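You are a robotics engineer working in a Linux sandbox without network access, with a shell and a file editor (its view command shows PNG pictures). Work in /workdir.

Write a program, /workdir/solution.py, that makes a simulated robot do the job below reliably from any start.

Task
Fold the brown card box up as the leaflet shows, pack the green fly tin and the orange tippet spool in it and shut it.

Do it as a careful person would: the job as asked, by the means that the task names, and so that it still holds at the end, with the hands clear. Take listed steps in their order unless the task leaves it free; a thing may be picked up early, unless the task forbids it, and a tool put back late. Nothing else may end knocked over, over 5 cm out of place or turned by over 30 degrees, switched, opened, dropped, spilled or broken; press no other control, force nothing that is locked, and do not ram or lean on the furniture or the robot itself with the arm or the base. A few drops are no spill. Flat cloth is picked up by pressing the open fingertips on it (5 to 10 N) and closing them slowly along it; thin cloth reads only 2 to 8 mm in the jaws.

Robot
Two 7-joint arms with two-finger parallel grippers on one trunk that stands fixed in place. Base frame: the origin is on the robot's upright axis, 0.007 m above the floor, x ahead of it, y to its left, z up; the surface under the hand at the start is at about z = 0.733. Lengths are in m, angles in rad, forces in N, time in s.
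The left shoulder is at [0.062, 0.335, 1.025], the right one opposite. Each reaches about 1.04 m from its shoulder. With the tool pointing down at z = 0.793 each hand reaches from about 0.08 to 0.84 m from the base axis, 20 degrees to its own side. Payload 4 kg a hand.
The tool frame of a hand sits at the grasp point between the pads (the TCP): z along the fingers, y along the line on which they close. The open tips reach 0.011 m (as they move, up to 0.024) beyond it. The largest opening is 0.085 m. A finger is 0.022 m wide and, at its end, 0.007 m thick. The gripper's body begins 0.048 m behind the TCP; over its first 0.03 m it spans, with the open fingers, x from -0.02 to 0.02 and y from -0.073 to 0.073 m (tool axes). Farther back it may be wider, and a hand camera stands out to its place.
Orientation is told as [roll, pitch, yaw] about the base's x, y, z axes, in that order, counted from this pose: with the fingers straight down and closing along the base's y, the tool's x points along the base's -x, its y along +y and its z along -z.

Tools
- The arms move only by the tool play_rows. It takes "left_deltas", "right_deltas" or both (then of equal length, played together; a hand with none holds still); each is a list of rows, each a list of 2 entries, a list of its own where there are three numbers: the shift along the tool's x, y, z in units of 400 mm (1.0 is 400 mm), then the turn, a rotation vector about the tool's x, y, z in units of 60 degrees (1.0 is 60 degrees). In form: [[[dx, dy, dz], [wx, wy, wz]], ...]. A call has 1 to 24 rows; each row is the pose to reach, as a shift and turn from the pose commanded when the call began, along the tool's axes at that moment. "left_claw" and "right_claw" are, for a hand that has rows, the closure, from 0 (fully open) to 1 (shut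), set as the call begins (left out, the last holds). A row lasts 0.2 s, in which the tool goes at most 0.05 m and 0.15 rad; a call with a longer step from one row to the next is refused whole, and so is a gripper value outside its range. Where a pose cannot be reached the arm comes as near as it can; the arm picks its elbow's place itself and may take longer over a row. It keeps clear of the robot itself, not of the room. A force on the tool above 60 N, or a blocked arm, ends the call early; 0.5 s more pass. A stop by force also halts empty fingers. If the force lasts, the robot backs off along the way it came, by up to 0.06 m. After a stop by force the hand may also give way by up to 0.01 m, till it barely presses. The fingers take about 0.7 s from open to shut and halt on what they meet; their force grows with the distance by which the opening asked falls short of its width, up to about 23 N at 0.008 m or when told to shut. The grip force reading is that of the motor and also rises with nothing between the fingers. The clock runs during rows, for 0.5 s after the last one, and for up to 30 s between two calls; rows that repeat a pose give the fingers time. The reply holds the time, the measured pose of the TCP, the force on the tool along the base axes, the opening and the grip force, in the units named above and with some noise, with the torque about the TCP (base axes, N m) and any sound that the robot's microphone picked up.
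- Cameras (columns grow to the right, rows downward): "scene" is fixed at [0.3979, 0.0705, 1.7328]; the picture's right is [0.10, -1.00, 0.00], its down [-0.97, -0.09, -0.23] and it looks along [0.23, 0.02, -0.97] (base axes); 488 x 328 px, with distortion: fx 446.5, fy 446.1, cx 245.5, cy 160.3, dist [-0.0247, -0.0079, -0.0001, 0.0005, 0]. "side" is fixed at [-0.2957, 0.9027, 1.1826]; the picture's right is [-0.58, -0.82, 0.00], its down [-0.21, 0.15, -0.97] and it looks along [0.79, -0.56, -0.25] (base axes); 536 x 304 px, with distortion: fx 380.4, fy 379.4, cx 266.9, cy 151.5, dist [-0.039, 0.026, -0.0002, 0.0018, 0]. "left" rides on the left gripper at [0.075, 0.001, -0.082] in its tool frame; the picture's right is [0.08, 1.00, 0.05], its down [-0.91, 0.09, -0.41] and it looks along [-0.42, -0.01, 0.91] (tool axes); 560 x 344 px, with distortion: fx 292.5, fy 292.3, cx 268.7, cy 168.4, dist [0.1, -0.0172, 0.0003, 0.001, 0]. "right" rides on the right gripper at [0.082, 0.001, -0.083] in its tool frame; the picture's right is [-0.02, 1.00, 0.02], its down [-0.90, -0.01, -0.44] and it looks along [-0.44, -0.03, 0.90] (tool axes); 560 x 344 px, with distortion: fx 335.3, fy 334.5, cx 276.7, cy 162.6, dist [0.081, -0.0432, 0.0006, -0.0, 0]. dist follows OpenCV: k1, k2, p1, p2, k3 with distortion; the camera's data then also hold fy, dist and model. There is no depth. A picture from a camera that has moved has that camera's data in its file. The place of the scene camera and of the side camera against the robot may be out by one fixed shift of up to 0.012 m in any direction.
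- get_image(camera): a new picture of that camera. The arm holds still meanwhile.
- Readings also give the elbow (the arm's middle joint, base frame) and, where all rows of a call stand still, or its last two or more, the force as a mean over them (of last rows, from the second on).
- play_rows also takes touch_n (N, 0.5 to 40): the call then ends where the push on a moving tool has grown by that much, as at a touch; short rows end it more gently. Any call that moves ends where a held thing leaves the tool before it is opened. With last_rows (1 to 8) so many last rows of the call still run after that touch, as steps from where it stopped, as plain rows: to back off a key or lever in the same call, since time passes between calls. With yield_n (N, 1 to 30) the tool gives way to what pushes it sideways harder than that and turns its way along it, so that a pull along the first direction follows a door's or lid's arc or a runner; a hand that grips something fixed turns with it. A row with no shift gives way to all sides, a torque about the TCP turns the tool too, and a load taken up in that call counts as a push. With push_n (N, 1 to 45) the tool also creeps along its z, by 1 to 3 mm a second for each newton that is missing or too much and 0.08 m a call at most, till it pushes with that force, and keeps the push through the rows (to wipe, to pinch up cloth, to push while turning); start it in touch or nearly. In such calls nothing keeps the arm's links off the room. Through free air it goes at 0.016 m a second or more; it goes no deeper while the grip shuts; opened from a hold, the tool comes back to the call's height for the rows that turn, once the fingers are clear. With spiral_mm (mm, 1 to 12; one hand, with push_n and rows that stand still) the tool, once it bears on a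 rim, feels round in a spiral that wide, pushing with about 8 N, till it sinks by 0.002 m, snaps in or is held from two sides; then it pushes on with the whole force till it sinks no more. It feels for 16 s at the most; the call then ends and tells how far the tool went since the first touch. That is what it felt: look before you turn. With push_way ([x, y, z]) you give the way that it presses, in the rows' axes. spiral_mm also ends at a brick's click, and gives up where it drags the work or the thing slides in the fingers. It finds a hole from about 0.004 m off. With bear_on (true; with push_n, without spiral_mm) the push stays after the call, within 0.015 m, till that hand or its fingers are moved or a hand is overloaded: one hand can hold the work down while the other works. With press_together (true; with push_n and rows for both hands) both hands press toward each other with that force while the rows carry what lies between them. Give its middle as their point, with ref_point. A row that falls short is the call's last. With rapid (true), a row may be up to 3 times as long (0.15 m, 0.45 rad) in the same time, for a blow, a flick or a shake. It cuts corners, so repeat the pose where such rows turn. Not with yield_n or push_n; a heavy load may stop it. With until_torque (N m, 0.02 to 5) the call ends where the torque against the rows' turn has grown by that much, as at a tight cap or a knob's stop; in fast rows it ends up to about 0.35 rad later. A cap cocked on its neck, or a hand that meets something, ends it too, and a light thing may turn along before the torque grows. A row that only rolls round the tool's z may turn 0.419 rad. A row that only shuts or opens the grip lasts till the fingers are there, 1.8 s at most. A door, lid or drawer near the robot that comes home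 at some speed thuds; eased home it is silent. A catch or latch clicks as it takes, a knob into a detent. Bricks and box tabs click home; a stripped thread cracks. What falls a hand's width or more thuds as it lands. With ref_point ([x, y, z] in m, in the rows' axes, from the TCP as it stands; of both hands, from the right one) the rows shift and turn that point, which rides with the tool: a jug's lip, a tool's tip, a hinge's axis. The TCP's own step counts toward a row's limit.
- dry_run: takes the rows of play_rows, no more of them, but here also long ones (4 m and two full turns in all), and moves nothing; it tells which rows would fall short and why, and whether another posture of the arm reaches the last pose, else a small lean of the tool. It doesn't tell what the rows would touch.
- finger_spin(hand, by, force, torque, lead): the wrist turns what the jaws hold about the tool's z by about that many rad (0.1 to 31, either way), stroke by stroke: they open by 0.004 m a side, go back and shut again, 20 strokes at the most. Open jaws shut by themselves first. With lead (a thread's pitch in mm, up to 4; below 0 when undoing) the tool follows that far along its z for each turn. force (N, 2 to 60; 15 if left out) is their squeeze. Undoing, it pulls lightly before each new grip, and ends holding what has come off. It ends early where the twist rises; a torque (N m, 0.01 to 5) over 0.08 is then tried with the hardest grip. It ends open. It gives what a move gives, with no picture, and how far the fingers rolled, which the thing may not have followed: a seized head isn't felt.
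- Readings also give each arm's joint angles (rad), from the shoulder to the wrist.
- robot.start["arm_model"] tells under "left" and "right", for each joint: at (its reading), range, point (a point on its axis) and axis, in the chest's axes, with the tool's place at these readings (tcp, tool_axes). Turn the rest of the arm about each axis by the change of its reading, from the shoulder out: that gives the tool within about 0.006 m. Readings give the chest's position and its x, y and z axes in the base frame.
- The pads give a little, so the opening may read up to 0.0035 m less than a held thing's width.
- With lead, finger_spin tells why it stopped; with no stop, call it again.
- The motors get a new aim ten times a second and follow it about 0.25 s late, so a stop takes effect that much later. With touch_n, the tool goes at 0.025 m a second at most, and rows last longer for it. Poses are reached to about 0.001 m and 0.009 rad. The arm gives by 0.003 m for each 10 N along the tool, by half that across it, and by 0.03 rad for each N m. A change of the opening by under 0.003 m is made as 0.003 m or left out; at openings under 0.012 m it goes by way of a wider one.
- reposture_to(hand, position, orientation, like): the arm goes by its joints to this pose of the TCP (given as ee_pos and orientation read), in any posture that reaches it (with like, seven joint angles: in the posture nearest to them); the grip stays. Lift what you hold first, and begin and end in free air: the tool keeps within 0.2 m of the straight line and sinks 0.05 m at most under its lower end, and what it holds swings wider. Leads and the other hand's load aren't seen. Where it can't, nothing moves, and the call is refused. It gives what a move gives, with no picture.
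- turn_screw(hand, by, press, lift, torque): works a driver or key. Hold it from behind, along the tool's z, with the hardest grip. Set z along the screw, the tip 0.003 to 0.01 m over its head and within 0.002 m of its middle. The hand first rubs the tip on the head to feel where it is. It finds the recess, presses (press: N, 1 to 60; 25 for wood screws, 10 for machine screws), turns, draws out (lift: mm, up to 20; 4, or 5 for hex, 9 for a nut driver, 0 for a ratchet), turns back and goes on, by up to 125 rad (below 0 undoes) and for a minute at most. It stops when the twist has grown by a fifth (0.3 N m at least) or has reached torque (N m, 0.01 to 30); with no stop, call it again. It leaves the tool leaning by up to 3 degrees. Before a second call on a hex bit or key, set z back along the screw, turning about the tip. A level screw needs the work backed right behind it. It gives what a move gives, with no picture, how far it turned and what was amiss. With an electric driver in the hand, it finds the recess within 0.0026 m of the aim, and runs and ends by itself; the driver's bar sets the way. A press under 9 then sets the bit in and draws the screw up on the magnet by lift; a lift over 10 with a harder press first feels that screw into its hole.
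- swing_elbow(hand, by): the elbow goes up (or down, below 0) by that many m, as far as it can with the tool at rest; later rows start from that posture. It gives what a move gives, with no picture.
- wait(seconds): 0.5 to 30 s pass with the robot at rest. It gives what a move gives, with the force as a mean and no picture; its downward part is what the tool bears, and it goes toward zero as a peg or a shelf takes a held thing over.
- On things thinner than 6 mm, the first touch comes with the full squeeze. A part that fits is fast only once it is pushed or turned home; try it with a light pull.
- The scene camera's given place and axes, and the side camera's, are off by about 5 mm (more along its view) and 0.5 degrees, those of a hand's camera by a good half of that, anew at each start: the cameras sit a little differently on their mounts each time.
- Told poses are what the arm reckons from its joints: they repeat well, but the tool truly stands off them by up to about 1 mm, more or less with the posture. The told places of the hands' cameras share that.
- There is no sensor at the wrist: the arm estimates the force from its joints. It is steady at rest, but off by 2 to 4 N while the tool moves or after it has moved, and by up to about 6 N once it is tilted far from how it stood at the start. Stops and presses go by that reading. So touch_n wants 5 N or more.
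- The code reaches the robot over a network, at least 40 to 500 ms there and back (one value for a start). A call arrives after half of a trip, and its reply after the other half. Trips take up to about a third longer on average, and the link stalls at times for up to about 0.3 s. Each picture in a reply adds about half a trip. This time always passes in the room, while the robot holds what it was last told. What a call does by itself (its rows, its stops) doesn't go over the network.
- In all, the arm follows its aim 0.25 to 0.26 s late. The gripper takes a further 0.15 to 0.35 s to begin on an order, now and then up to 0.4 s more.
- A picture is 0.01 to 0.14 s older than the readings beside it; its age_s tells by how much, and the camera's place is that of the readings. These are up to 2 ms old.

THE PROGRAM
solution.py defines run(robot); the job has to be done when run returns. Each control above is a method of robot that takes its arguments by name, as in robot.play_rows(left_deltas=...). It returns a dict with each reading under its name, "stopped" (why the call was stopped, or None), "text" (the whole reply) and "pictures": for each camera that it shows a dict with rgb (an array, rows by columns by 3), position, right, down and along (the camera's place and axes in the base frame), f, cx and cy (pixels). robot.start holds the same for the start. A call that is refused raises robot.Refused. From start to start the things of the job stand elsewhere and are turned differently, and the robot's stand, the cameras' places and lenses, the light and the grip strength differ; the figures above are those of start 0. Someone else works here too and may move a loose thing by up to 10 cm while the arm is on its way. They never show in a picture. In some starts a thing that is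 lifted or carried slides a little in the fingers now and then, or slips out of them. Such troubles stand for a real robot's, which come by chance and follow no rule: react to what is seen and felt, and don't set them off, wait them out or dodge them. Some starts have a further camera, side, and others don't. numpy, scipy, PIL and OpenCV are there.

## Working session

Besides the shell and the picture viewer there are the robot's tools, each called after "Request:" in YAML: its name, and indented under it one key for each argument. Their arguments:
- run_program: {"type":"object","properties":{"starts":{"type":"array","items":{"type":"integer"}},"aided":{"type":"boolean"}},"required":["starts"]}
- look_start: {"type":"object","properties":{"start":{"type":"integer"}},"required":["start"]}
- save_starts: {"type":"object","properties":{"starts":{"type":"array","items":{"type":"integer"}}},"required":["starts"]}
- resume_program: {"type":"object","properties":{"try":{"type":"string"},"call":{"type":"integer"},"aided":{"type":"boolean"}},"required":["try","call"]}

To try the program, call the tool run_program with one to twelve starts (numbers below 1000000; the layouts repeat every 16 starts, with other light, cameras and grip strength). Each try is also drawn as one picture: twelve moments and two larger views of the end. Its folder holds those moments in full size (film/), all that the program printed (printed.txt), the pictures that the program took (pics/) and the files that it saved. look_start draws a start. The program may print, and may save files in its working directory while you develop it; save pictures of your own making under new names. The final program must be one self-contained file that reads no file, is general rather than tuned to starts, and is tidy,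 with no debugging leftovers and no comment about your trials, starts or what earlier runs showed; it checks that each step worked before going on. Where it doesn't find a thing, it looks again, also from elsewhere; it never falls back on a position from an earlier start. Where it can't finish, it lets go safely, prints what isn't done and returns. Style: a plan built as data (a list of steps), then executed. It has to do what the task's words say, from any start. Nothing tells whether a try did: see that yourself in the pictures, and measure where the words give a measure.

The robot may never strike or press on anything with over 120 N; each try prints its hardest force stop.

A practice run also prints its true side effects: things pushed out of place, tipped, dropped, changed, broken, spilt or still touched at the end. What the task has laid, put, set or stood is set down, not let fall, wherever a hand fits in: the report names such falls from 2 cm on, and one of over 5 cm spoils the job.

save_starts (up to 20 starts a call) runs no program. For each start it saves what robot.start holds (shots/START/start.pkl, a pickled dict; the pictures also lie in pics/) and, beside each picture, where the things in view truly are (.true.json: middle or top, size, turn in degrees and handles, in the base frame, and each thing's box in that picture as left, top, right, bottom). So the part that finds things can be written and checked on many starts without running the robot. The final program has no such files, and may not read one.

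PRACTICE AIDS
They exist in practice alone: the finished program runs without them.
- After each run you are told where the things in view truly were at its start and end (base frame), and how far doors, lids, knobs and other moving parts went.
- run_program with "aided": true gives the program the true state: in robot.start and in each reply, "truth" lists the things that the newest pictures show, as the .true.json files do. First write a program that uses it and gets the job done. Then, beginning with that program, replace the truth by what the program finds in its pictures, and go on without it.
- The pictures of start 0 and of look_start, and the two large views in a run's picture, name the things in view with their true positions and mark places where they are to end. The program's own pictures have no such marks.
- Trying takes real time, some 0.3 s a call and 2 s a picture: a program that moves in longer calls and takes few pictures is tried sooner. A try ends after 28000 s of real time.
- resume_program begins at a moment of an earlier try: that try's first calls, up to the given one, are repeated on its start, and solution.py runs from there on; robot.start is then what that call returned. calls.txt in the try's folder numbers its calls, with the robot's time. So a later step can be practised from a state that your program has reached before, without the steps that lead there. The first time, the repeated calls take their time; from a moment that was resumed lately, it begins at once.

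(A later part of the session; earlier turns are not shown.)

```bash
cd /workdir && cat cam.py tr.py mont.py; ls shots/3 shots/3/pics; python3 mont.py v/a.png 4 0.8 0 $(for i in $(seq 0 15); do ls shots/$i/pics/*scene.png; done); python3 - <<'E'
import pickle
s=pickle.load(open('/workdir/shots/3/start.pkl','rb'))
print({k:(v if k!='rgb' else v.shape) for k,v in s['pictures']['left'].items()}); print(s.keys())
E
```

```text
import numpy as np,cv2
def project(p,X):
    X=np.asarray(X,float)-p['position']
    z=X@p['along'];x=X@p['right']/z;y=X@p['down']/z
    k1,k2,p1,p2,k3=p.get('dist',[0]*5)
    r2=x*x+y*y;d=1+k1*r2+k2*r2*r2+k3*r2**3
    u=x*d+2*p1*x*y+p2*(r2+2*x*x);v=y*d+p1*(r2+2*y*y)+2*p2*x*y
    uv=np.stack([u*p['f']+p['cx'],v*p.get('fy',p['f'])+p['cy']],-1)
    uv[(z<=0)|(r2>2)]=-1e4
    return uv
import json,pickle,glob,numpy as np
def truth(s):
    T={}
    for f in glob.glob(f'shots/{s}/pics/*.true.json'):
        for t in json.load(open(f))['things']: T[t['name']]=t
    return T
if __name__=='__main__':
  for s in range(16):
    T=truth(s); d=pickle.load(open(f'shots/{s}/start.pkl','rb'))
    b=T['brown card box']
    print(s,b['centre'],b['size'],b['yaw'],b['foot_top_z'],T['brown card box inside']['size'],[ (T[k]['centre'],T[k]['size'],T[k]['yaw'],T[k]['tilt']) for k in ('green fly tin','orange tippet spool') if k in T])
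    print('    ',d['left_ee_pos'],d['right_ee_pos'],d['chest position'],d['pictures']['scene']['position'],d['pictures']['scene']['f'],d['pictures']['left']['f'],d['pictures']['right']['f'],[k for k in T if 'brown' not in k])
  for s in (0,1,2,6):
    T=truth(s);b=T['brown card box']
    c=np.array(b['centre'][:2]);ax=np.array(T['brown card box front wall']['pivot'][:2])-np.array(T['brown card box lid flap']['pivot'][:2]);ax/=np.linalg.norm(ax)
    R=np.array([[ax[1],-ax[0]],ax])*-1
    print(s,np.degrees(np.arctan2(R[0,1],R[0,0])))
    for k,t in sorted(T.items()):
        if 'pivot' in t:
            f=lambda p:np.round(R@(np.array(p[:2])-c)*1000,1)
            print('  ',k[15:],'c',f(t['centre']),'p',f(t['pivot']),'h',[f(h) for h in t.get('handles',[])],t['now'],t['shut_open'])
import sys,cv2,numpy as np,os
# usage: mont.py out cols scale rot files...
out,cols,sc,rot=sys.argv[1],int(sys.argv[2]),float(sys.argv[3]),int(sys.argv[4])
ims=[]
for f in sys.argv[5:]:
    im=cv2.imread(f)
    if rot: im=im[::-1,::-1].copy()
    im=cv2.resize(im,None,fx=sc,fy=sc,interpolation=cv2.INTER_CUBIC if sc>1 else cv2.INTER_AREA)
    cv2.putText(im,os.path.basename(f)[:-4],(4,14),0,0.45,(0,0,255),1)
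    ims.append(im)
H=max(i.shape[0] for i in ims);W=max(i.shape[1] for i in ims)
rows=(len(ims)+cols-1)//cols
o=np.zeros((H*rows,W*cols,3),np.uint8)
for k,i in enumerate(ims): o[k//cols*H:k//cols*H+i.shape[0],k%cols*W:k%cols*W+i.shape[1]]=i
cv2.imwrite(out,o)
shots/3:
pics
start.pkl

shots/3/pics:
000_left.json
000_left.png
000_left.true.json
000_right.json
000_right.png
000_right.true.json
000_scene.json
000_scene.png
000_scene.true.json
000_side.json
000_side.png
000_side.true.json
{'position': array([0.3613, 0.1396, 1.1363]), 'right': array([-0.0462,  0.9989, -0.0043]), 'down': array([0.8915, 0.0432, 0.4509]), 'along': array([ 0.4506,  0.0169, -0.8926]), 'f': 325.0, 'cx': 286.6, 'cy': 168.8, 'fy': 325.5, 'dist': array([ 0.0768,  0.0093, -0.0002,  0.0007,  0.    ]), 'model': 'radial', 'age_s': 0.03, 'rgb': (344, 560, 3)}
dict_keys(['stopped', 'text', 'clock', 'left_ee_pos', 'left_orientation', 'left_contact_force', 'left_moment', 'left_gripper_width', 'left_grasp_force', 'left_joint angles', 'left_elbow', 'right_ee_pos', 'right_orientation', 'right_contact_force', 'right_moment', 'right_gripper_width', 'right_grasp_force', 'right_joint angles', 'right_elbow', 'chest position', 'chest axes', 'pictures', 'arm_model'])
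```

View /workdir/v/a.png

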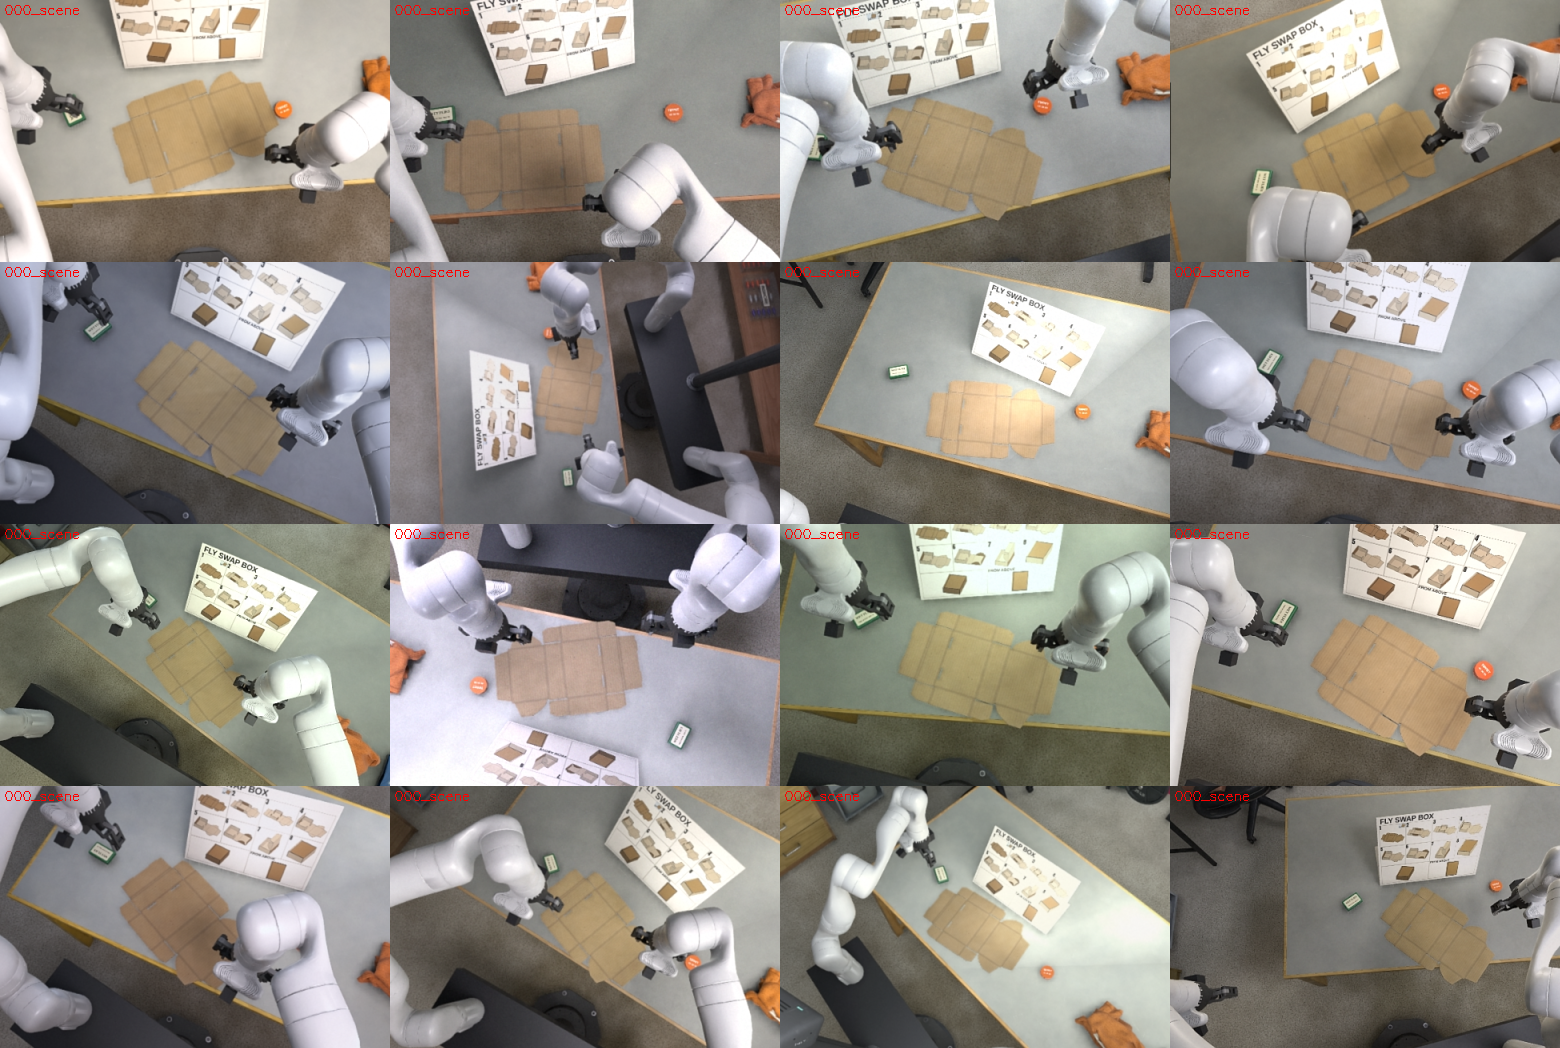

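```bash
cd /workdir && ls && cat B L && wc -l src/*.py v/*.py
```

```text
B
L
__pycache__
cam.py
e1.py
ex.py
fitk.py
lib0.py
mont.py
pics
runs
shots
solution.py
src
start0
t.py
tr.py
tr2.py
v
#!/bin/bash
cd /workdir
python3 - "$@" > src/_state.py <<'P'
import sys,pickle,base64,glob,json
if len(sys.argv)>2:
    d=glob.glob(f'runs/{int(sys.argv[1]):03d}_*')[0]
    S=[json.loads(l) for l in open(d+'/state.jsonl')]
    s=[x for x in S if x['n']<=int(sys.argv[2])][-1]; s['n']=int(sys.argv[2])
    s['start']=S[0]['start']
    print('\nRESUME =',repr(s))
else: print('\nRESUME = None')
P
cat src/a_geom.py src/b_arms.py src/c_frame.py src/_state.py src/dev.py src/m_mech.py e1.py > solution.py; python3 -m py_compile solution.py
#!/bin/bash
cat $(ls -d /workdir/runs/* | tail -1)/log.txt | cut -c1-${1:-250}
    2 src/_state.py
   85 src/a_geom.py
   95 src/b_arms.py
   16 src/c_frame.py
   88 src/dev.py
  256 src/m_mech.py
   73 v/e_back.py
   43 v/e_close.py
   40 v/e_wings.py
  698 total
```

```bash
cd /workdir && cat src/a_geom.py src/b_arms.py src/c_frame.py
```

```text
import numpy as np
import cv2
from scipy.spatial.transform import Rotation

UP = np.array([0.0, 0.0, 1.0])
FINGERS_DOWN = np.diag([-1.0, 1.0, -1.0])


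def vec(*values):
    return np.array(values, float)


def unit(v):
    return np.asarray(v, float) / np.linalg.norm(v)


def cos(degrees):
    return np.cos(np.radians(degrees))


def sin(degrees):
    return np.sin(np.radians(degrees))


def rotation(vector):
    return cv2.Rodrigues(np.asarray(vector, float))[0]


def rotation_vector(matrix):
    return Rotation.from_matrix(matrix).as_rotvec()


def axes_from(z, x):
    """Right-handed axes with the given z and with x as near as can be to the given one."""
    z = unit(z)
    x = unit(x - z * (x @ z))
    return np.column_stack([x, np.cross(z, x), z])


class ArmModel:
    """Forward and inverse kinematics of one arm in the base frame."""

    def __init__(self, start, hand):
        model = start["arm_model"][hand]
        chest, axes = np.array(start["chest position"]), np.array(start["chest axes"])
        self.at = np.array(model["at"])
        self.low, self.high = np.array(model["range"]).T
        self.points = chest + np.array(model["point"]) @ axes
        self.axes = np.array([unit(a) for a in model["axis"]]) @ axes
        self.tcp = chest + np.array(model["tcp"]) @ axes
        self.tool = (np.array(model["tool_axes"]) @ axes).T

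    def forward(self, joints):
        """Tool position and axes, and the joints' points and axes."""
        turn, shift, points, axes = np.eye(3), np.zeros(3), [], []
        for point, axis, angle in zip(self.points, self.axes, joints - self.at):
            points.append(turn @ point + shift)
            axes.append(turn @ axis)
            turn = turn @ rotation(axis * angle)
            shift = points[-1] - turn @ point
        return turn @ self.tcp + shift, turn @ self.tool, np.array(points), np.array(axes)

    def inverse(self, pose, seed, upright=0.0):
        """Joints near the seed for a pose, and the miss; `upright` draws the elbow over the arm."""
        joints = np.array(seed, float)
        for _ in range(60):
            position, tool, points, axes = self.forward(joints)
            error = np.r_[pose[0] - position, 0.3 * rotation_vector(pose[1] @ tool.T)]
            jacobian = np.vstack([np.cross(axes, position - points).T, 0.3 * axes.T])
            inverse = jacobian.T @ np.linalg.inv(jacobian @ jacobian.T + 1e-4 * np.eye(6))
            wish = -upright * joints * [0, 0, 1, 0, 0, 0, 0]
            step = inverse @ (error - jacobian @ wish) + wish
            joints = np.clip(joints + step / max(1.0, np.abs(step).max() / 0.4), self.low, self.high)
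            if np.abs(step).max() < 1e-3:
                break
        return joints, np.linalg.norm(error)

    def margin(self, joints):
        return min((joints - self.low).min(), (self.high - joints).min())

    def posture(self, pose):
        """The elbow-up joints for a pose."""
        seeds = [vec(0, 0.7, 0, 1.4, 0, 1.0, roll) for roll in (0.0, -2.0, 2.0)]
        found = [self.inverse(pose, seed, upright=1.0) for seed in seeds]
        return min(found, key=lambda f: 100 * f[1] - self.margin(f[0]))[0]


class GiveUp(Exception):
    """The job cannot go on."""


def tip_reach(opening):
    """How far the fingertips reach beyond the TCP at this opening (mm)."""
    return np.sqrt(57.5 ** 2 - (opening / 2 - 5.7) ** 2) - 33.0


def between(a, b, step, turn=0.14):
    """Evenly spaced poses from a (left out) to b."""
    swing = rotation_vector(a[1].T @ b[1])
    count = int(np.ceil(max(1, np.linalg.norm(b[0] - a[0]) / step, np.linalg.norm(swing) / turn)))
    return [(a[0] + (b[0] - a[0]) * k / count, a[1] @ rotation(swing * k / count))
            for k in range(1, count + 1)]


class Arms:
    """Moves the hands through absolute poses of the base frame and keeps the latest readings."""

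    def __init__(self, robot):
        self.robot = robot
        self.reading = robot.start
        self.model = {hand: ArmModel(robot.start, hand) for hand in ("left", "right")}
        self.aim = {hand: self.pose(hand) for hand in self.model}
        self.opening = {hand: self.width(hand) for hand in self.model}
        self.sounds = []

    def pose(self, hand):
        turn = Rotation.from_euler("xyz", self.reading[hand + "_orientation"]).as_matrix()
        return np.array(self.reading[hand + "_ee_pos"]), turn @ FINGERS_DOWN

    def joints(self, hand):
        return np.array(self.reading[hand + "_joint angles"])

    def width(self, hand):
        return 1000 * self.reading[hand + "_gripper_width"]

    def force(self, hand):
        return np.array(self.reading.get(hand + "_mean force", self.reading[hand + "_contact_force"]))

    def take(self, reply):
        self.reading = reply
        self.sounds += [line for line in reply["text"].split("\n") if "click" in line]
        DEV.n += 1  # dev

    def play(self, rows, openings=None, **options):
        """Plays the rows of one or both hands; tells whether they all ran as asked."""
        count = max(map(len, rows.values()))
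        rows = {hand: poses + poses[-1:] * (count - len(poses)) for hand, poses in rows.items()}
        dev_clear(self, rows)  # dev
        for first in range(0, count, 24):
            call = dict(options)
            for hand, poses in rows.items():
                origin, axes = self.aim[hand]
                call[hand + "_deltas"] = [
                    [(axes.T @ (position - origin) / 0.4).tolist(),
                     (rotation_vector(axes.T @ tool) / (np.pi / 3)).tolist()]
                    for position, tool in poses[first:first + 24]]
                if first == 0 and hand in (openings or {}):
                    call[hand + "_claw"] = float(np.clip(1 - openings[hand] / 85, 0, 1))
                    self.opening[hand] = openings[hand]
            self.take(self.robot.play_rows(**call))
            short = [hand for hand in rows if hand + " hand out of reach" in self.reading["text"]]
            for hand, poses in rows.items():
                lost = self.reading["stopped"] or short
                self.aim[hand] = self.pose(hand) if lost else poses[first:first + 24][-1]
            dev_reply(self)  # dev
            if self.reading["stopped"] or short:
                return False
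        return True

    def rows(self, hand, poses, speed):
        """Rows through the poses at this speed (mm/s)."""
        rows = [self.aim[hand]]
        for pose in poses:
            rows += between(rows[-1], pose, min(0.048, speed * 0.0002))
        return rows[1:]

    def grip(self, hand, opening):
        self.play({hand: [self.aim[hand]]}, {hand: opening})

    def wait(self, seconds):
        self.take(self.robot.wait(seconds=seconds))
        dev_reply(self)  # dev

    def reposture(self, hand, pose):
        """Goes to the pose by the joints, into the elbow-up posture."""
        orientation = Rotation.from_matrix(pose[1] @ FINGERS_DOWN).as_euler("xyz")
        self.take(self.robot.reposture_to(hand=hand, position=pose[0].tolist(), orientation=orientation.tolist(),
                                          like=self.model[hand].posture(pose).tolist()))
        self.aim[hand] = self.pose(hand) if self.reading["stopped"] else pose
        dev_reply(self)  # dev


class Frame:
    """The box's frame in mm: origin under the floor's middle, y to the lid, x to the robot's side."""

    def __init__(self, origin, heading):
        self.origin, self.heading = np.array(origin, float), heading
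        y = vec(np.cos(heading), np.sin(heading), 0)
        x = np.cross(y, UP)
        self.axes = np.column_stack([x if x[0] < 0 else -x, y, UP])

    def place(self, points):
        return self.origin + np.asarray(points, float) @ self.axes.T / 1000

    def local(self, points):
        return (points - self.origin) @ self.axes * 1000
```

```bash
cd /workdir && cat src/dev.py src/m_mech.py
```

```text
import pickle, time
SHORT={'right side':'RS','left side':'LS','right front ear':'RFE','left front ear':'LFE','right back ear':'RBE','left back ear':'LBE','front wall':'FW','wall top':'WT','inner wall':'IW','back wall':'BW','lid':'LID','lid flap':'FL','right lid wing':'RW','left lid wing':'LW'}
class DEV: T={}; f=open('log.txt','w'); job=None; n=0; prev={}; every=False; t0=time.time()
def things(r):
    T=r.get('truth') or []
    DEV.T.update({t['name']:t for t in (T.get('things',[]) if isinstance(T,dict) else T)})
    return DEV.T
def true_angles(r): return {SHORT[k[15:]]:t['now'] for k,t in things(r).items() if 'now' in t and k[15:] in SHORT}
def say(*a): print(*a,file=DEV.f,flush=True)
def fmt(v,n=0): return '['+' '.join(f'{x:.{n}f}' for x in v)+']'
def log(tag):
    j=DEV.job;r=j.arms.reading;A=true_angles(r);T=things(r)
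    ch=' '.join(f'{k}={v:.0f}' for k,v in sorted(A.items()) if abs(v-DEV.prev.get(k,0))>0.7)
    for k,v in A.items():
        if abs(v-DEV.prev.get(k,0))>0.7: DEV.prev[k]=v
    s=''
    if getattr(j,'frame',None) is not None:
        for role in 'FB':
            h=j.hand[role]; s+=f' {role}{fmt(j.tip(role),1)}f{fmt(j.frame.axes.T@j.arms.force(h))}'+(f'w{j.arms.width(h):.0f}' if j.arms.width(h)>1 else '')
        b=T.get('brown card box')
        if b: s+=f" box{fmt(j.frame.local(np.array(b['centre'])))}{b['yaw']:.0f}"+(f" tilt{b['tilt']}" if b['tilt'] else '')
    say(f"#{DEV.n} {r.get('clock',0):.0f}s {tag}:{s} {ch}",(r['stopped'] or '')[:70],*[l[:150] for l in odd_lines(r) if not l.startswith('stopped')])
def odd_lines(r): return [l for l in r['text'].split('\n') if l and not l.startswith(('left_','right_','chest','clock')) and 'joints allow' not in l and 'so far' not in l]
import json
DEV.sf=open('state.jsonl','w')
def dev_reply(arms):
    r=arms.reading
    s={'n':DEV.n,'aim':{h:[p[0].tolist(),p[1].tolist()] for h,p in arms.aim.items()},'opening':{h:float(v) for h,v in arms.opening.items()},'r':{k:v for k,v in r.items() if k.startswith(('left_','right_'))}}
    if DEV.job is not None and getattr(DEV.job,'frame',None) is not None: s['frame']=[DEV.job.frame.origin.tolist(),float(DEV.job.frame.heading)]
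    if not getattr(DEV,'began',0): s['start']={k:arms.robot.start[k] for k in ('arm_model','chest position','chest axes')}; DEV.began=1
    print(json.dumps(s),file=DEV.sf,flush=True)
    if DEV.job and (DEV.every or odd_lines(r)): log('.')
def dev_begin(robot):
    if RESUME:
        robot.start.update(RESUME['start']); DEV.n=RESUME['n']
def dev_resume(job):
    DEV.job=job
    if RESUME:
        job.arms.aim={h:(np.array(p[0]),np.array(p[1])) for h,p in RESUME['aim'].items()}; job.arms.opening=RESUME['opening']
        job.frame=Frame(*RESUME['frame'])
def snap(*cams):
    for c in cams:
        DEV.job.robot.get_image(camera=DEV.job.hand.get(c,c)); DEV.n+=1
PIV={'BW':(0,64),'FW':(0,-64),'RS':(91.5,0),'LS':(-91.5,0)}
def true_frame(r,z=None):
    T=things(r);b=T['brown card box'];A=true_angles(r)
    P=[((0,0),b['centre'])]
    for k,t in T.items():
        s=SHORT.get(k[15:])
        if s in PIV: P.append((PIV[s],t['pivot']))
        if s=='FL' and abs(A.get('BW',9))<3 and abs(A.get('LID',9))<3: P.append(((0,237),t['pivot']))
        if s=='LID' and 'BW' in A: P.append(((0,64+55.2*cos(A['BW'])),t['pivot']))
    a=np.array([p[0] for p in P]).view()/1e3;c=np.array([p[1][:2] for p in P])
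    a=a[:,0]+1j*a[:,1];c=c[:,0]+1j*c[:,1]
    yaw=np.angle(((c-c.mean())*(a-a.mean()).conj()).sum()+0.003*np.exp(1j*np.radians(b['yaw'])))
    o=(c-a*np.exp(1j*yaw)).mean()
    return Frame(vec(o.real,o.imag,b['centre'][2]-0.0015 if z is None else z),yaw+np.pi/2)

from scipy.spatial import cKDTree
import functools
@functools.lru_cache(200)
def hand_cloud(w):
    t=tip_reach(w);P=[]
    def ring(x0,x1,y,z):
        for x in np.linspace(x0,x1,int((x1-x0)/9)+2): P.extend([(x,y,z),(x,-y,z)])
        for v in np.linspace(-y,y,int(2*y/9)+2): P.extend([(x0,v,z),(x1,v,z)])
    for z in np.arange(t,-100,-7):
        y=np.interp(-z,[-t,5-t,35-t,44-t,60,75,100],[w/2+7.5,w/2+13.5,w/2+17,w/2+26,61+w*.14,61+w*.14,40]);x=11 if z>t-40 else 19.5
        ring(-x,x,y,z)
    for z in np.arange(-90,-360,-9):
        r=37.5 if z>-145 else 46
        for a in range(0,360,12): P.append((r*cos(a),r*sin(a),z))
    for z in np.arange(-82,-121,-9): ring(-53,-32,15,z); ring(40,100,15,max(z,-113))
    for z in (-145,-160): ring(0,70,45,z)
    return np.array(P)/1000
def dev_clear(arms,rows):
    best=(1e9,0)
    for k in range(len(next(iter(rows.values())))):
        C=[]
        for h in arms.aim:
            p,R=rows[h][k] if h in rows else arms.pose(h)
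            C.append(hand_cloud(int(arms.opening[h]))@R.T+p)
        d=cKDTree(C[0]).query(C[1],distance_upper_bound=0.03)[0];i=d.argmin()
        if d[i]<best[0]: best=(d[i],C[1][i])
    if best[0]<0.009: say(f'   !! hands {best[0]*1e3:.0f} mm apart at {fmt(DEV.job.frame.local(best[1]))} in call {DEV.n+1}')
    if best[0]<0.0035: raise GiveUp('hands would meet')


OWN_END = {"F": -1, "B": 1}


def leaning(role, lean, sideways=0.0):
    """A hand that closes across the box, its body and camera toward its own end."""
    end = OWN_END[role]
    return axes_from(vec(-np.tan(np.radians(sideways)), -end * np.tan(np.radians(lean)), -1), vec(0, end, 0))


def lengthwise(role, lean, sideways=0.0):
    """A hand that closes along the box, leaning toward its own end, its camera away from the robot."""
    return axes_from(leaning(role, lean, sideways)[:, 2], vec(-1, 0, 0))


def corner(attitude, way, opening=0.0):
    """From the middle of the fingertips to their outermost corner or edge along `way`."""
    x, y = attitude[:, 0], attitude[:, 1]
    return 11 * x * np.sign(round(x @ way, 3)) + (opening / 2 + 7.5) * y * np.sign(round(y @ way, 3))


class Job:
    def __init__(self, robot):
        self.robot = robot
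        dev_begin(robot)
        self.arms = Arms(robot)
        if not RESUME: self.frame = true_frame(robot.start)
        dev_resume(self)
        self.hand = {"F": "left", "B": "right"} if self.frame.axes[1, 1] < 0 else {"F": "right", "B": "left"}

    def sense(self):
        self.frame = true_frame(self.arms.reading, self.frame.origin[2])

    def pose(self, role, tip, attitude, opening=None):
        opening = self.arms.opening[self.hand[role]] if opening is None else opening
        tool = axes_from(self.frame.axes @ attitude[:, 2], self.frame.axes @ attitude[:, 0])
        return self.frame.place(tip) - tool[:, 2] * tip_reach(opening) / 1000, tool

    def stance(self, role, pose):
        reach = tip_reach(self.arms.opening[self.hand[role]]) / 1000
        tool = self.frame.axes.T @ pose[1]
        return self.frame.local(pose[0] + pose[1][:, 2] * reach), axes_from(tool[:, 2], tool[:, 0])

    def tip(self, role):
        return self.stance(role, self.arms.pose(self.hand[role]))[0]

    def aimed(self, role):
        return self.stance(role, self.arms.aim[self.hand[role]])

    def rows(self, role, legs):
        """Rows along legs of (fingertip place, attitude, speed)."""
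        rows = [self.arms.aim[self.hand[role]]]
        for tip, attitude, speed in legs:
            rows += between(rows[-1], self.pose(role, tip, attitude), min(0.048, speed * 0.0002))
        return rows[1:]

    def go(self, role, legs, opening=None, **options):
        hand = self.hand[role]
        if opening is not None:
            self.arms.opening[hand] = opening
        if not self.arms.play({hand: self.rows(role, legs)}, None if opening is None else {hand: opening}, **options) and not options:
            raise GiveUp("stopped")

    def over(self, role, tip, attitude, height=95):
        """Legs up, across and down to a place."""
        here, now = self.aimed(role)
        up = [(vec(*here[:2], height), now, 200)] if here[2] < height - 5 else []
        return up + [(vec(*tip[:2], max(height, tip[2])), attitude, 240), (tip, attitude, 160)]

    def force(self, role):
        return self.frame.axes.T @ self.arms.force(self.hand[role])

    def bear(self, wanted, tries=3):
        """Shifts the hands' aims until they feel these forces (nan: any)."""
        for _ in range(tries):
            excess = {role: np.nan_to_num(self.force(role) - force) for role, force in wanted.items()}
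            if max(np.abs(e).max() for e in excess.values()) < 2.0:
                return
            rows = {}
            for role, e in excess.items():
                tip, attitude = self.aimed(role)
                rows[self.hand[role]] = self.rows(role, [(tip + np.clip(e * [0.65, 0.75, 0.5], -9, 9), attitude, 25)] * 2)
            self.arms.play(rows); log('bear')

    def hold(self, role, spot, lean=25, sideways=0, height=95, force=32):
        attitude = leaning(role, lean, sideways)
        tip = vec(*spot, 3) - corner(attitude, -UP)
        self.go(role, self.over(role, tip + 8 * UP, attitude, height) + [(tip - 11 * UP, attitude, 30)], 0)
        self.bear({role: vec(0, 0, force)}, 1)
        self.holder = role
        log('hold')

    def hook(self, role, hinge, out, length, attitude, opening, upto=40, push=13, then=()):
        """Lifts a flat panel by pressing a fingertip on its edge and carrying it round the crease."""
        edge = self.edge(attitude, out, opening)
        start = hinge + out * (length + 6) - edge
        self.go(role, self.over(role, start + 8 * UP, attitude, 0) + [(start - 2.5 * UP, attitude, 20)], opening)
        floor = self.tip(role)[2] - start[2] - 0.5
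        log('floor %.1f' % floor)
        self.go(role, [(start - 10 * out + floor * UP, attitude, 25)])
        free = np.where(out == 0, np.nan, 1)
        self.bear({role: out * push * free, self.holder: 32 * UP - out * (push - 3)})
        self.sense()
        base = self.aimed(role)[0]
        legs = [(base + length * (out * (cos(a) - 1) + UP * sin(a)), attitude, 40) for a in range(5, upto + 1, 5)]
        self.go(role, legs[:4]); log('hook20')
        self.go(role, legs[4:]); log('hooked')
        for leg in then:
            self.go(role, [leg]); log('then')
        if then:
            return self.bear({self.holder: 32 * UP}, 1)
        here = legs[-1][0]
        tip, att = self.aimed(self.holder)
        self.arms.play({self.hand[role]: self.rows(role, [(here + out * 9, attitude, 30), (vec(*(start + 4 * out)[:2], here[2]), attitude, 80)]),
                        self.hand[self.holder]: self.rows(self.holder, [(tip - out * 6, att, 20)])})
        log('unhooked')

    def edge(self, attitude, out, opening):
        """From the middle of the fingertips to the low corner that pushes against `out`."""
        if not opening:
            return corner(attitude, -UP - 0.05 * out)
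        x, y = attitude[:, 0], attitude[:, 1]
        return 11 * x * np.sign(round(-x[2], 3)) + opening / 2 * y * np.sign(y @ out)

    def bend(self, role, hinge, out, length, attitude, opening, angle, dwell=6):
        """Gets under a raised panel, pushes it past upright and holds it while the crease sets."""
        edge = self.edge(attitude, out, opening)
        legs = [(hinge + out * (length + 8) - edge + 2 * UP, attitude, 120)]
        for a in range(20, 80, 10):
            legs.append((hinge + out * (length * cos(a) - 1) + UP * (length * sin(a) - 14) - edge, attitude, 70))
        self.go(role, legs); log('70')
        edge = self.edge(attitude, out, 30)
        radius = length - 14
        legs = [(hinge + out * (radius * cos(a) + 1.5 * sin(a)) + UP * (1.5 + radius * sin(a) - 1.5 * cos(a)) - edge, attitude, 70)
                for a in np.linspace(75, angle, 8)]
        self.go(role, legs[:1] * 3 + legs, 30); log('bent')
        push = -out * sin(angle) + UP * cos(angle)
        for _ in range(3):
            lag = (legs[-1][0] - self.tip(role)) @ push
            self.go(role, [(self.aimed(role)[0] + push * np.clip(1.6 * lag, -10, 10), attitude, 40)] * 4); log('bent2 lag %.1f' % lag)
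        self.arms.wait(dwell); log('dwelt')
        self.go(role, [(tip, att, 150) for tip, att, _ in legs[::-2]] + [(hinge + out * 14 + UP * (length + 12) - edge, attitude, 150)])
        log('released')

    def side(self, side):
        out, hinge = vec(side, 0, 0), vec(side * 91.5, 12, 0)
        attitude = leaning("B", 15, side * 4.5)
        self.go("B", self.over("B", vec(side * 110, 150, 95), attitude), 60)
        if self.tip("F")[2] < 15:
            self.let_go("F")
        self.sense()
        self.hold("F", (-side * 45, 0), height=30 if self.tip("F")[2] < 30 else 95)
        self.go("B", [(vec(side * 110, 0, 95), attitude, 240)])
        self.hook("B", hinge, out, 55.3, attitude, 60)
        self.sense()
        self.bend("B", hinge, out, 55.3, attitude, 60, 145, 5)
        self.go("B", self.over("B", vec(side * 110, 150, 95), attitude))

    def let_go(self, role):
        """Takes the load off a pressing hand without dragging the card."""
        self.go(role, [(self.tip(role) + UP, self.aimed(role)[1], 50), (self.tip(role) + 10 * UP, self.aimed(role)[1], 60)])

    def ear(self, role, side, gap=23, dwell=6):
        self.sense()
        end = OWN_END[role]
        attitude = leaning(role, 12)

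        def leg(inward, outward, opening, height=26, speed=70):
            """Places the inner finger's pad so far in from the side and out from the ear's crease."""
            return vec(side * (91.5 - inward + opening / 2), end * (60.6 + outward + 11), height), attitude, speed

        sweep = [leg(u, v, 52) for u, v in [(-42, 44), (-14, 42), (5, 37), (19, 22), (24, 2), (28, -12), (34, -22), (36, -35)]]
        self.go(role, self.over(role, sweep[0][0], attitude, 85) + sweep[1:3], 52); log('e30')
        self.go(role, sweep[3:5]); log('e90')
        self.go(role, sweep[5:]); log('e137')
        self.go(role, [leg(gap - 2.5, -35, gap)], gap); log('pinched')
        self.arms.wait(dwell)
        self.go(role, [leg(gap - 2.5, -35, gap)] * 2 + [leg(34, -33, 38), leg(32, -10, 38), leg(26, 10, 38), leg(22, 14, 38, 85, 150)], 38)
        log('ear released')

    def ears(self, role, gap):
        other = "F" if role == "B" else "B"
        end = OWN_END[role]
        if self.tip(role)[2] < 15:
            self.let_go(role)
        self.go(role, self.over(role, vec(self.tip(role)[0], end * 130, 85), leaning(role, 12), 85))
        if self.tip(other)[2] < 15:
            self.let_go(other)
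        self.sense()
        self.hold(other, (0, -end * 25), height=12 if self.tip(other)[2] < 30 else 85)
        for side in (-1, 1):
            self.ear(role, side, gap)
            self.go(role, [(vec(side * 90, end * 115, 85), leaning(role, 12), 200)])

    def front(self):
        def leg(y, z, lean, across, speed=60):
            """Places the point of the fingertips that lies `across` from their middle toward the box."""
            return vec(0, y - across * cos(lean), z - across * sin(lean)), lengthwise("F", lean), speed

        def carried(wall, lean, reach=24):
            return leg(-64.1 - 58.6 * cos(wall) - reach * sin(lean), 1.5 + 58.6 * sin(wall) + reach * cos(lean), lean, 0, 50)

        self.let_go("B")
        self.sense()
        self.hold("B", (0, -5), height=12)
        attitude = lengthwise("F", 4)
        self.go("F", [(vec(0, -150, 85), attitude, 200)], 60)
        self.hook("F", vec(0, -122, 0), vec(0, -1, 0), 56, attitude, 60, upto=45)
        self.sense()
        self.go("F", [leg(-192, 30, 40, -30, 100), leg(-186, 7, 40, -30), leg(-166, 7, 40, -30)]); log('scoop')
        self.go("F", [leg(-158, 16, 40, -13)] * 4, 26); log('scoop')
        self.go("F", [carried(4, 42)]); log('deep')
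        self.arms.grip(self.hand["F"], 0); log('gripped')
        for wall, lean in [(20, 32), (40, 22), (60, 12), (85, 4)]:
            self.go("F", [carried(wall, lean)]); log('carry %d' % wall)
        self.front2()

    def front2(self):
        def leg(y, z, lean, across, speed=60):
            return vec(0, y - across * cos(lean), z - across * sin(lean)), lengthwise("F", lean), speed

        def carried(wall, lean, reach=24):
            return leg(-64.1 - 58.6 * cos(wall) - reach * sin(lean), 1.5 + 58.6 * sin(wall) + reach * cos(lean), lean, 0, 50)
        self.arms.wait(4)
        self.go("F", [carried(58, 10)]); log('relaxed')
        self.arms.grip(self.hand["F"], 46); log('open')
        self.go("F", [leg(-112, 120, 10, 0, 150), (vec(0, -175, 115), leaning("F", 25), 150)]); log('off')
        self.let_go("B")
        self.sense()
        self.hold("B", (0, 52), height=12)

    def roll(self):
        def leg(y, z, lean, across, speed=50):
            return vec(0, y - across * cos(lean), z - across * sin(lean)), leaning("F", lean), speed
        self.sense()
        self.go("F", [leg(-150, 70, 30, 11, 150)], 0); log('p3')
        for y, z, lean, a in [(-105, 74, 30, 11), (-80, 84, 30, 11), (-56, 82, 28, 11), (-36, 74, 22, 11), (-36, 68, 15, -11), (-42, 62, 12, -11), (-44, 54, 10, -11), (-44, 44, 6, -11), (-42, 34, 3, -11), (-43, 25, 0, -11), (-49, 20, -3, -11), (-56, 20, -3, -11), (-62, 20, -3, -11), (-68, 20, -3, -11), (-74, 20, -3, -11), (-50, 20, -3, -11), (-40, 25, -3, -11), (-40, 100, 0, -11), (-130, 100, 20, -11)]:
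            self.go("F", [leg(y, z, lean, a)]); log('p3 %d %d %d' % (y, z, lean))

    def flatten(self, role, hinge, out, length, first, attitude, angle=172, dwell=8):
        legs = [(hinge + out * (length + 8) - self.edge(first, out, 0) + 2 * UP, first, 120)]
        for a in range(20, 80, 10):
            legs.append((hinge + out * (length * cos(a) - 1) + UP * max(2, length * sin(a) - 14) - self.edge(first, out, 0), first, 70))
        self.go(role, legs); log('70')
        radius = length - 14
        edge = corner(attitude, -out - 0.05 * UP)
        legs = [(hinge + out * (radius * cos(a) + 1.5 * sin(a)) + UP * (1.5 + radius * sin(a) - 1.5 * cos(a)) - edge, attitude, 70)
                for a in np.linspace(75, angle, 9)]
        self.go(role, legs[:6]); log('bent')
        self.go(role, legs[6:]); log('bent')
        self.bear({role: vec(np.nan, np.nan, 9)})
        self.arms.wait(dwell); log('dwelt')
        self.go(role, [(tip, att, 120) for tip, att, _ in legs[::-2]] + [(hinge + out * 14 + UP * (length + 12) - edge, attitude, 150)])
        log('released')
```

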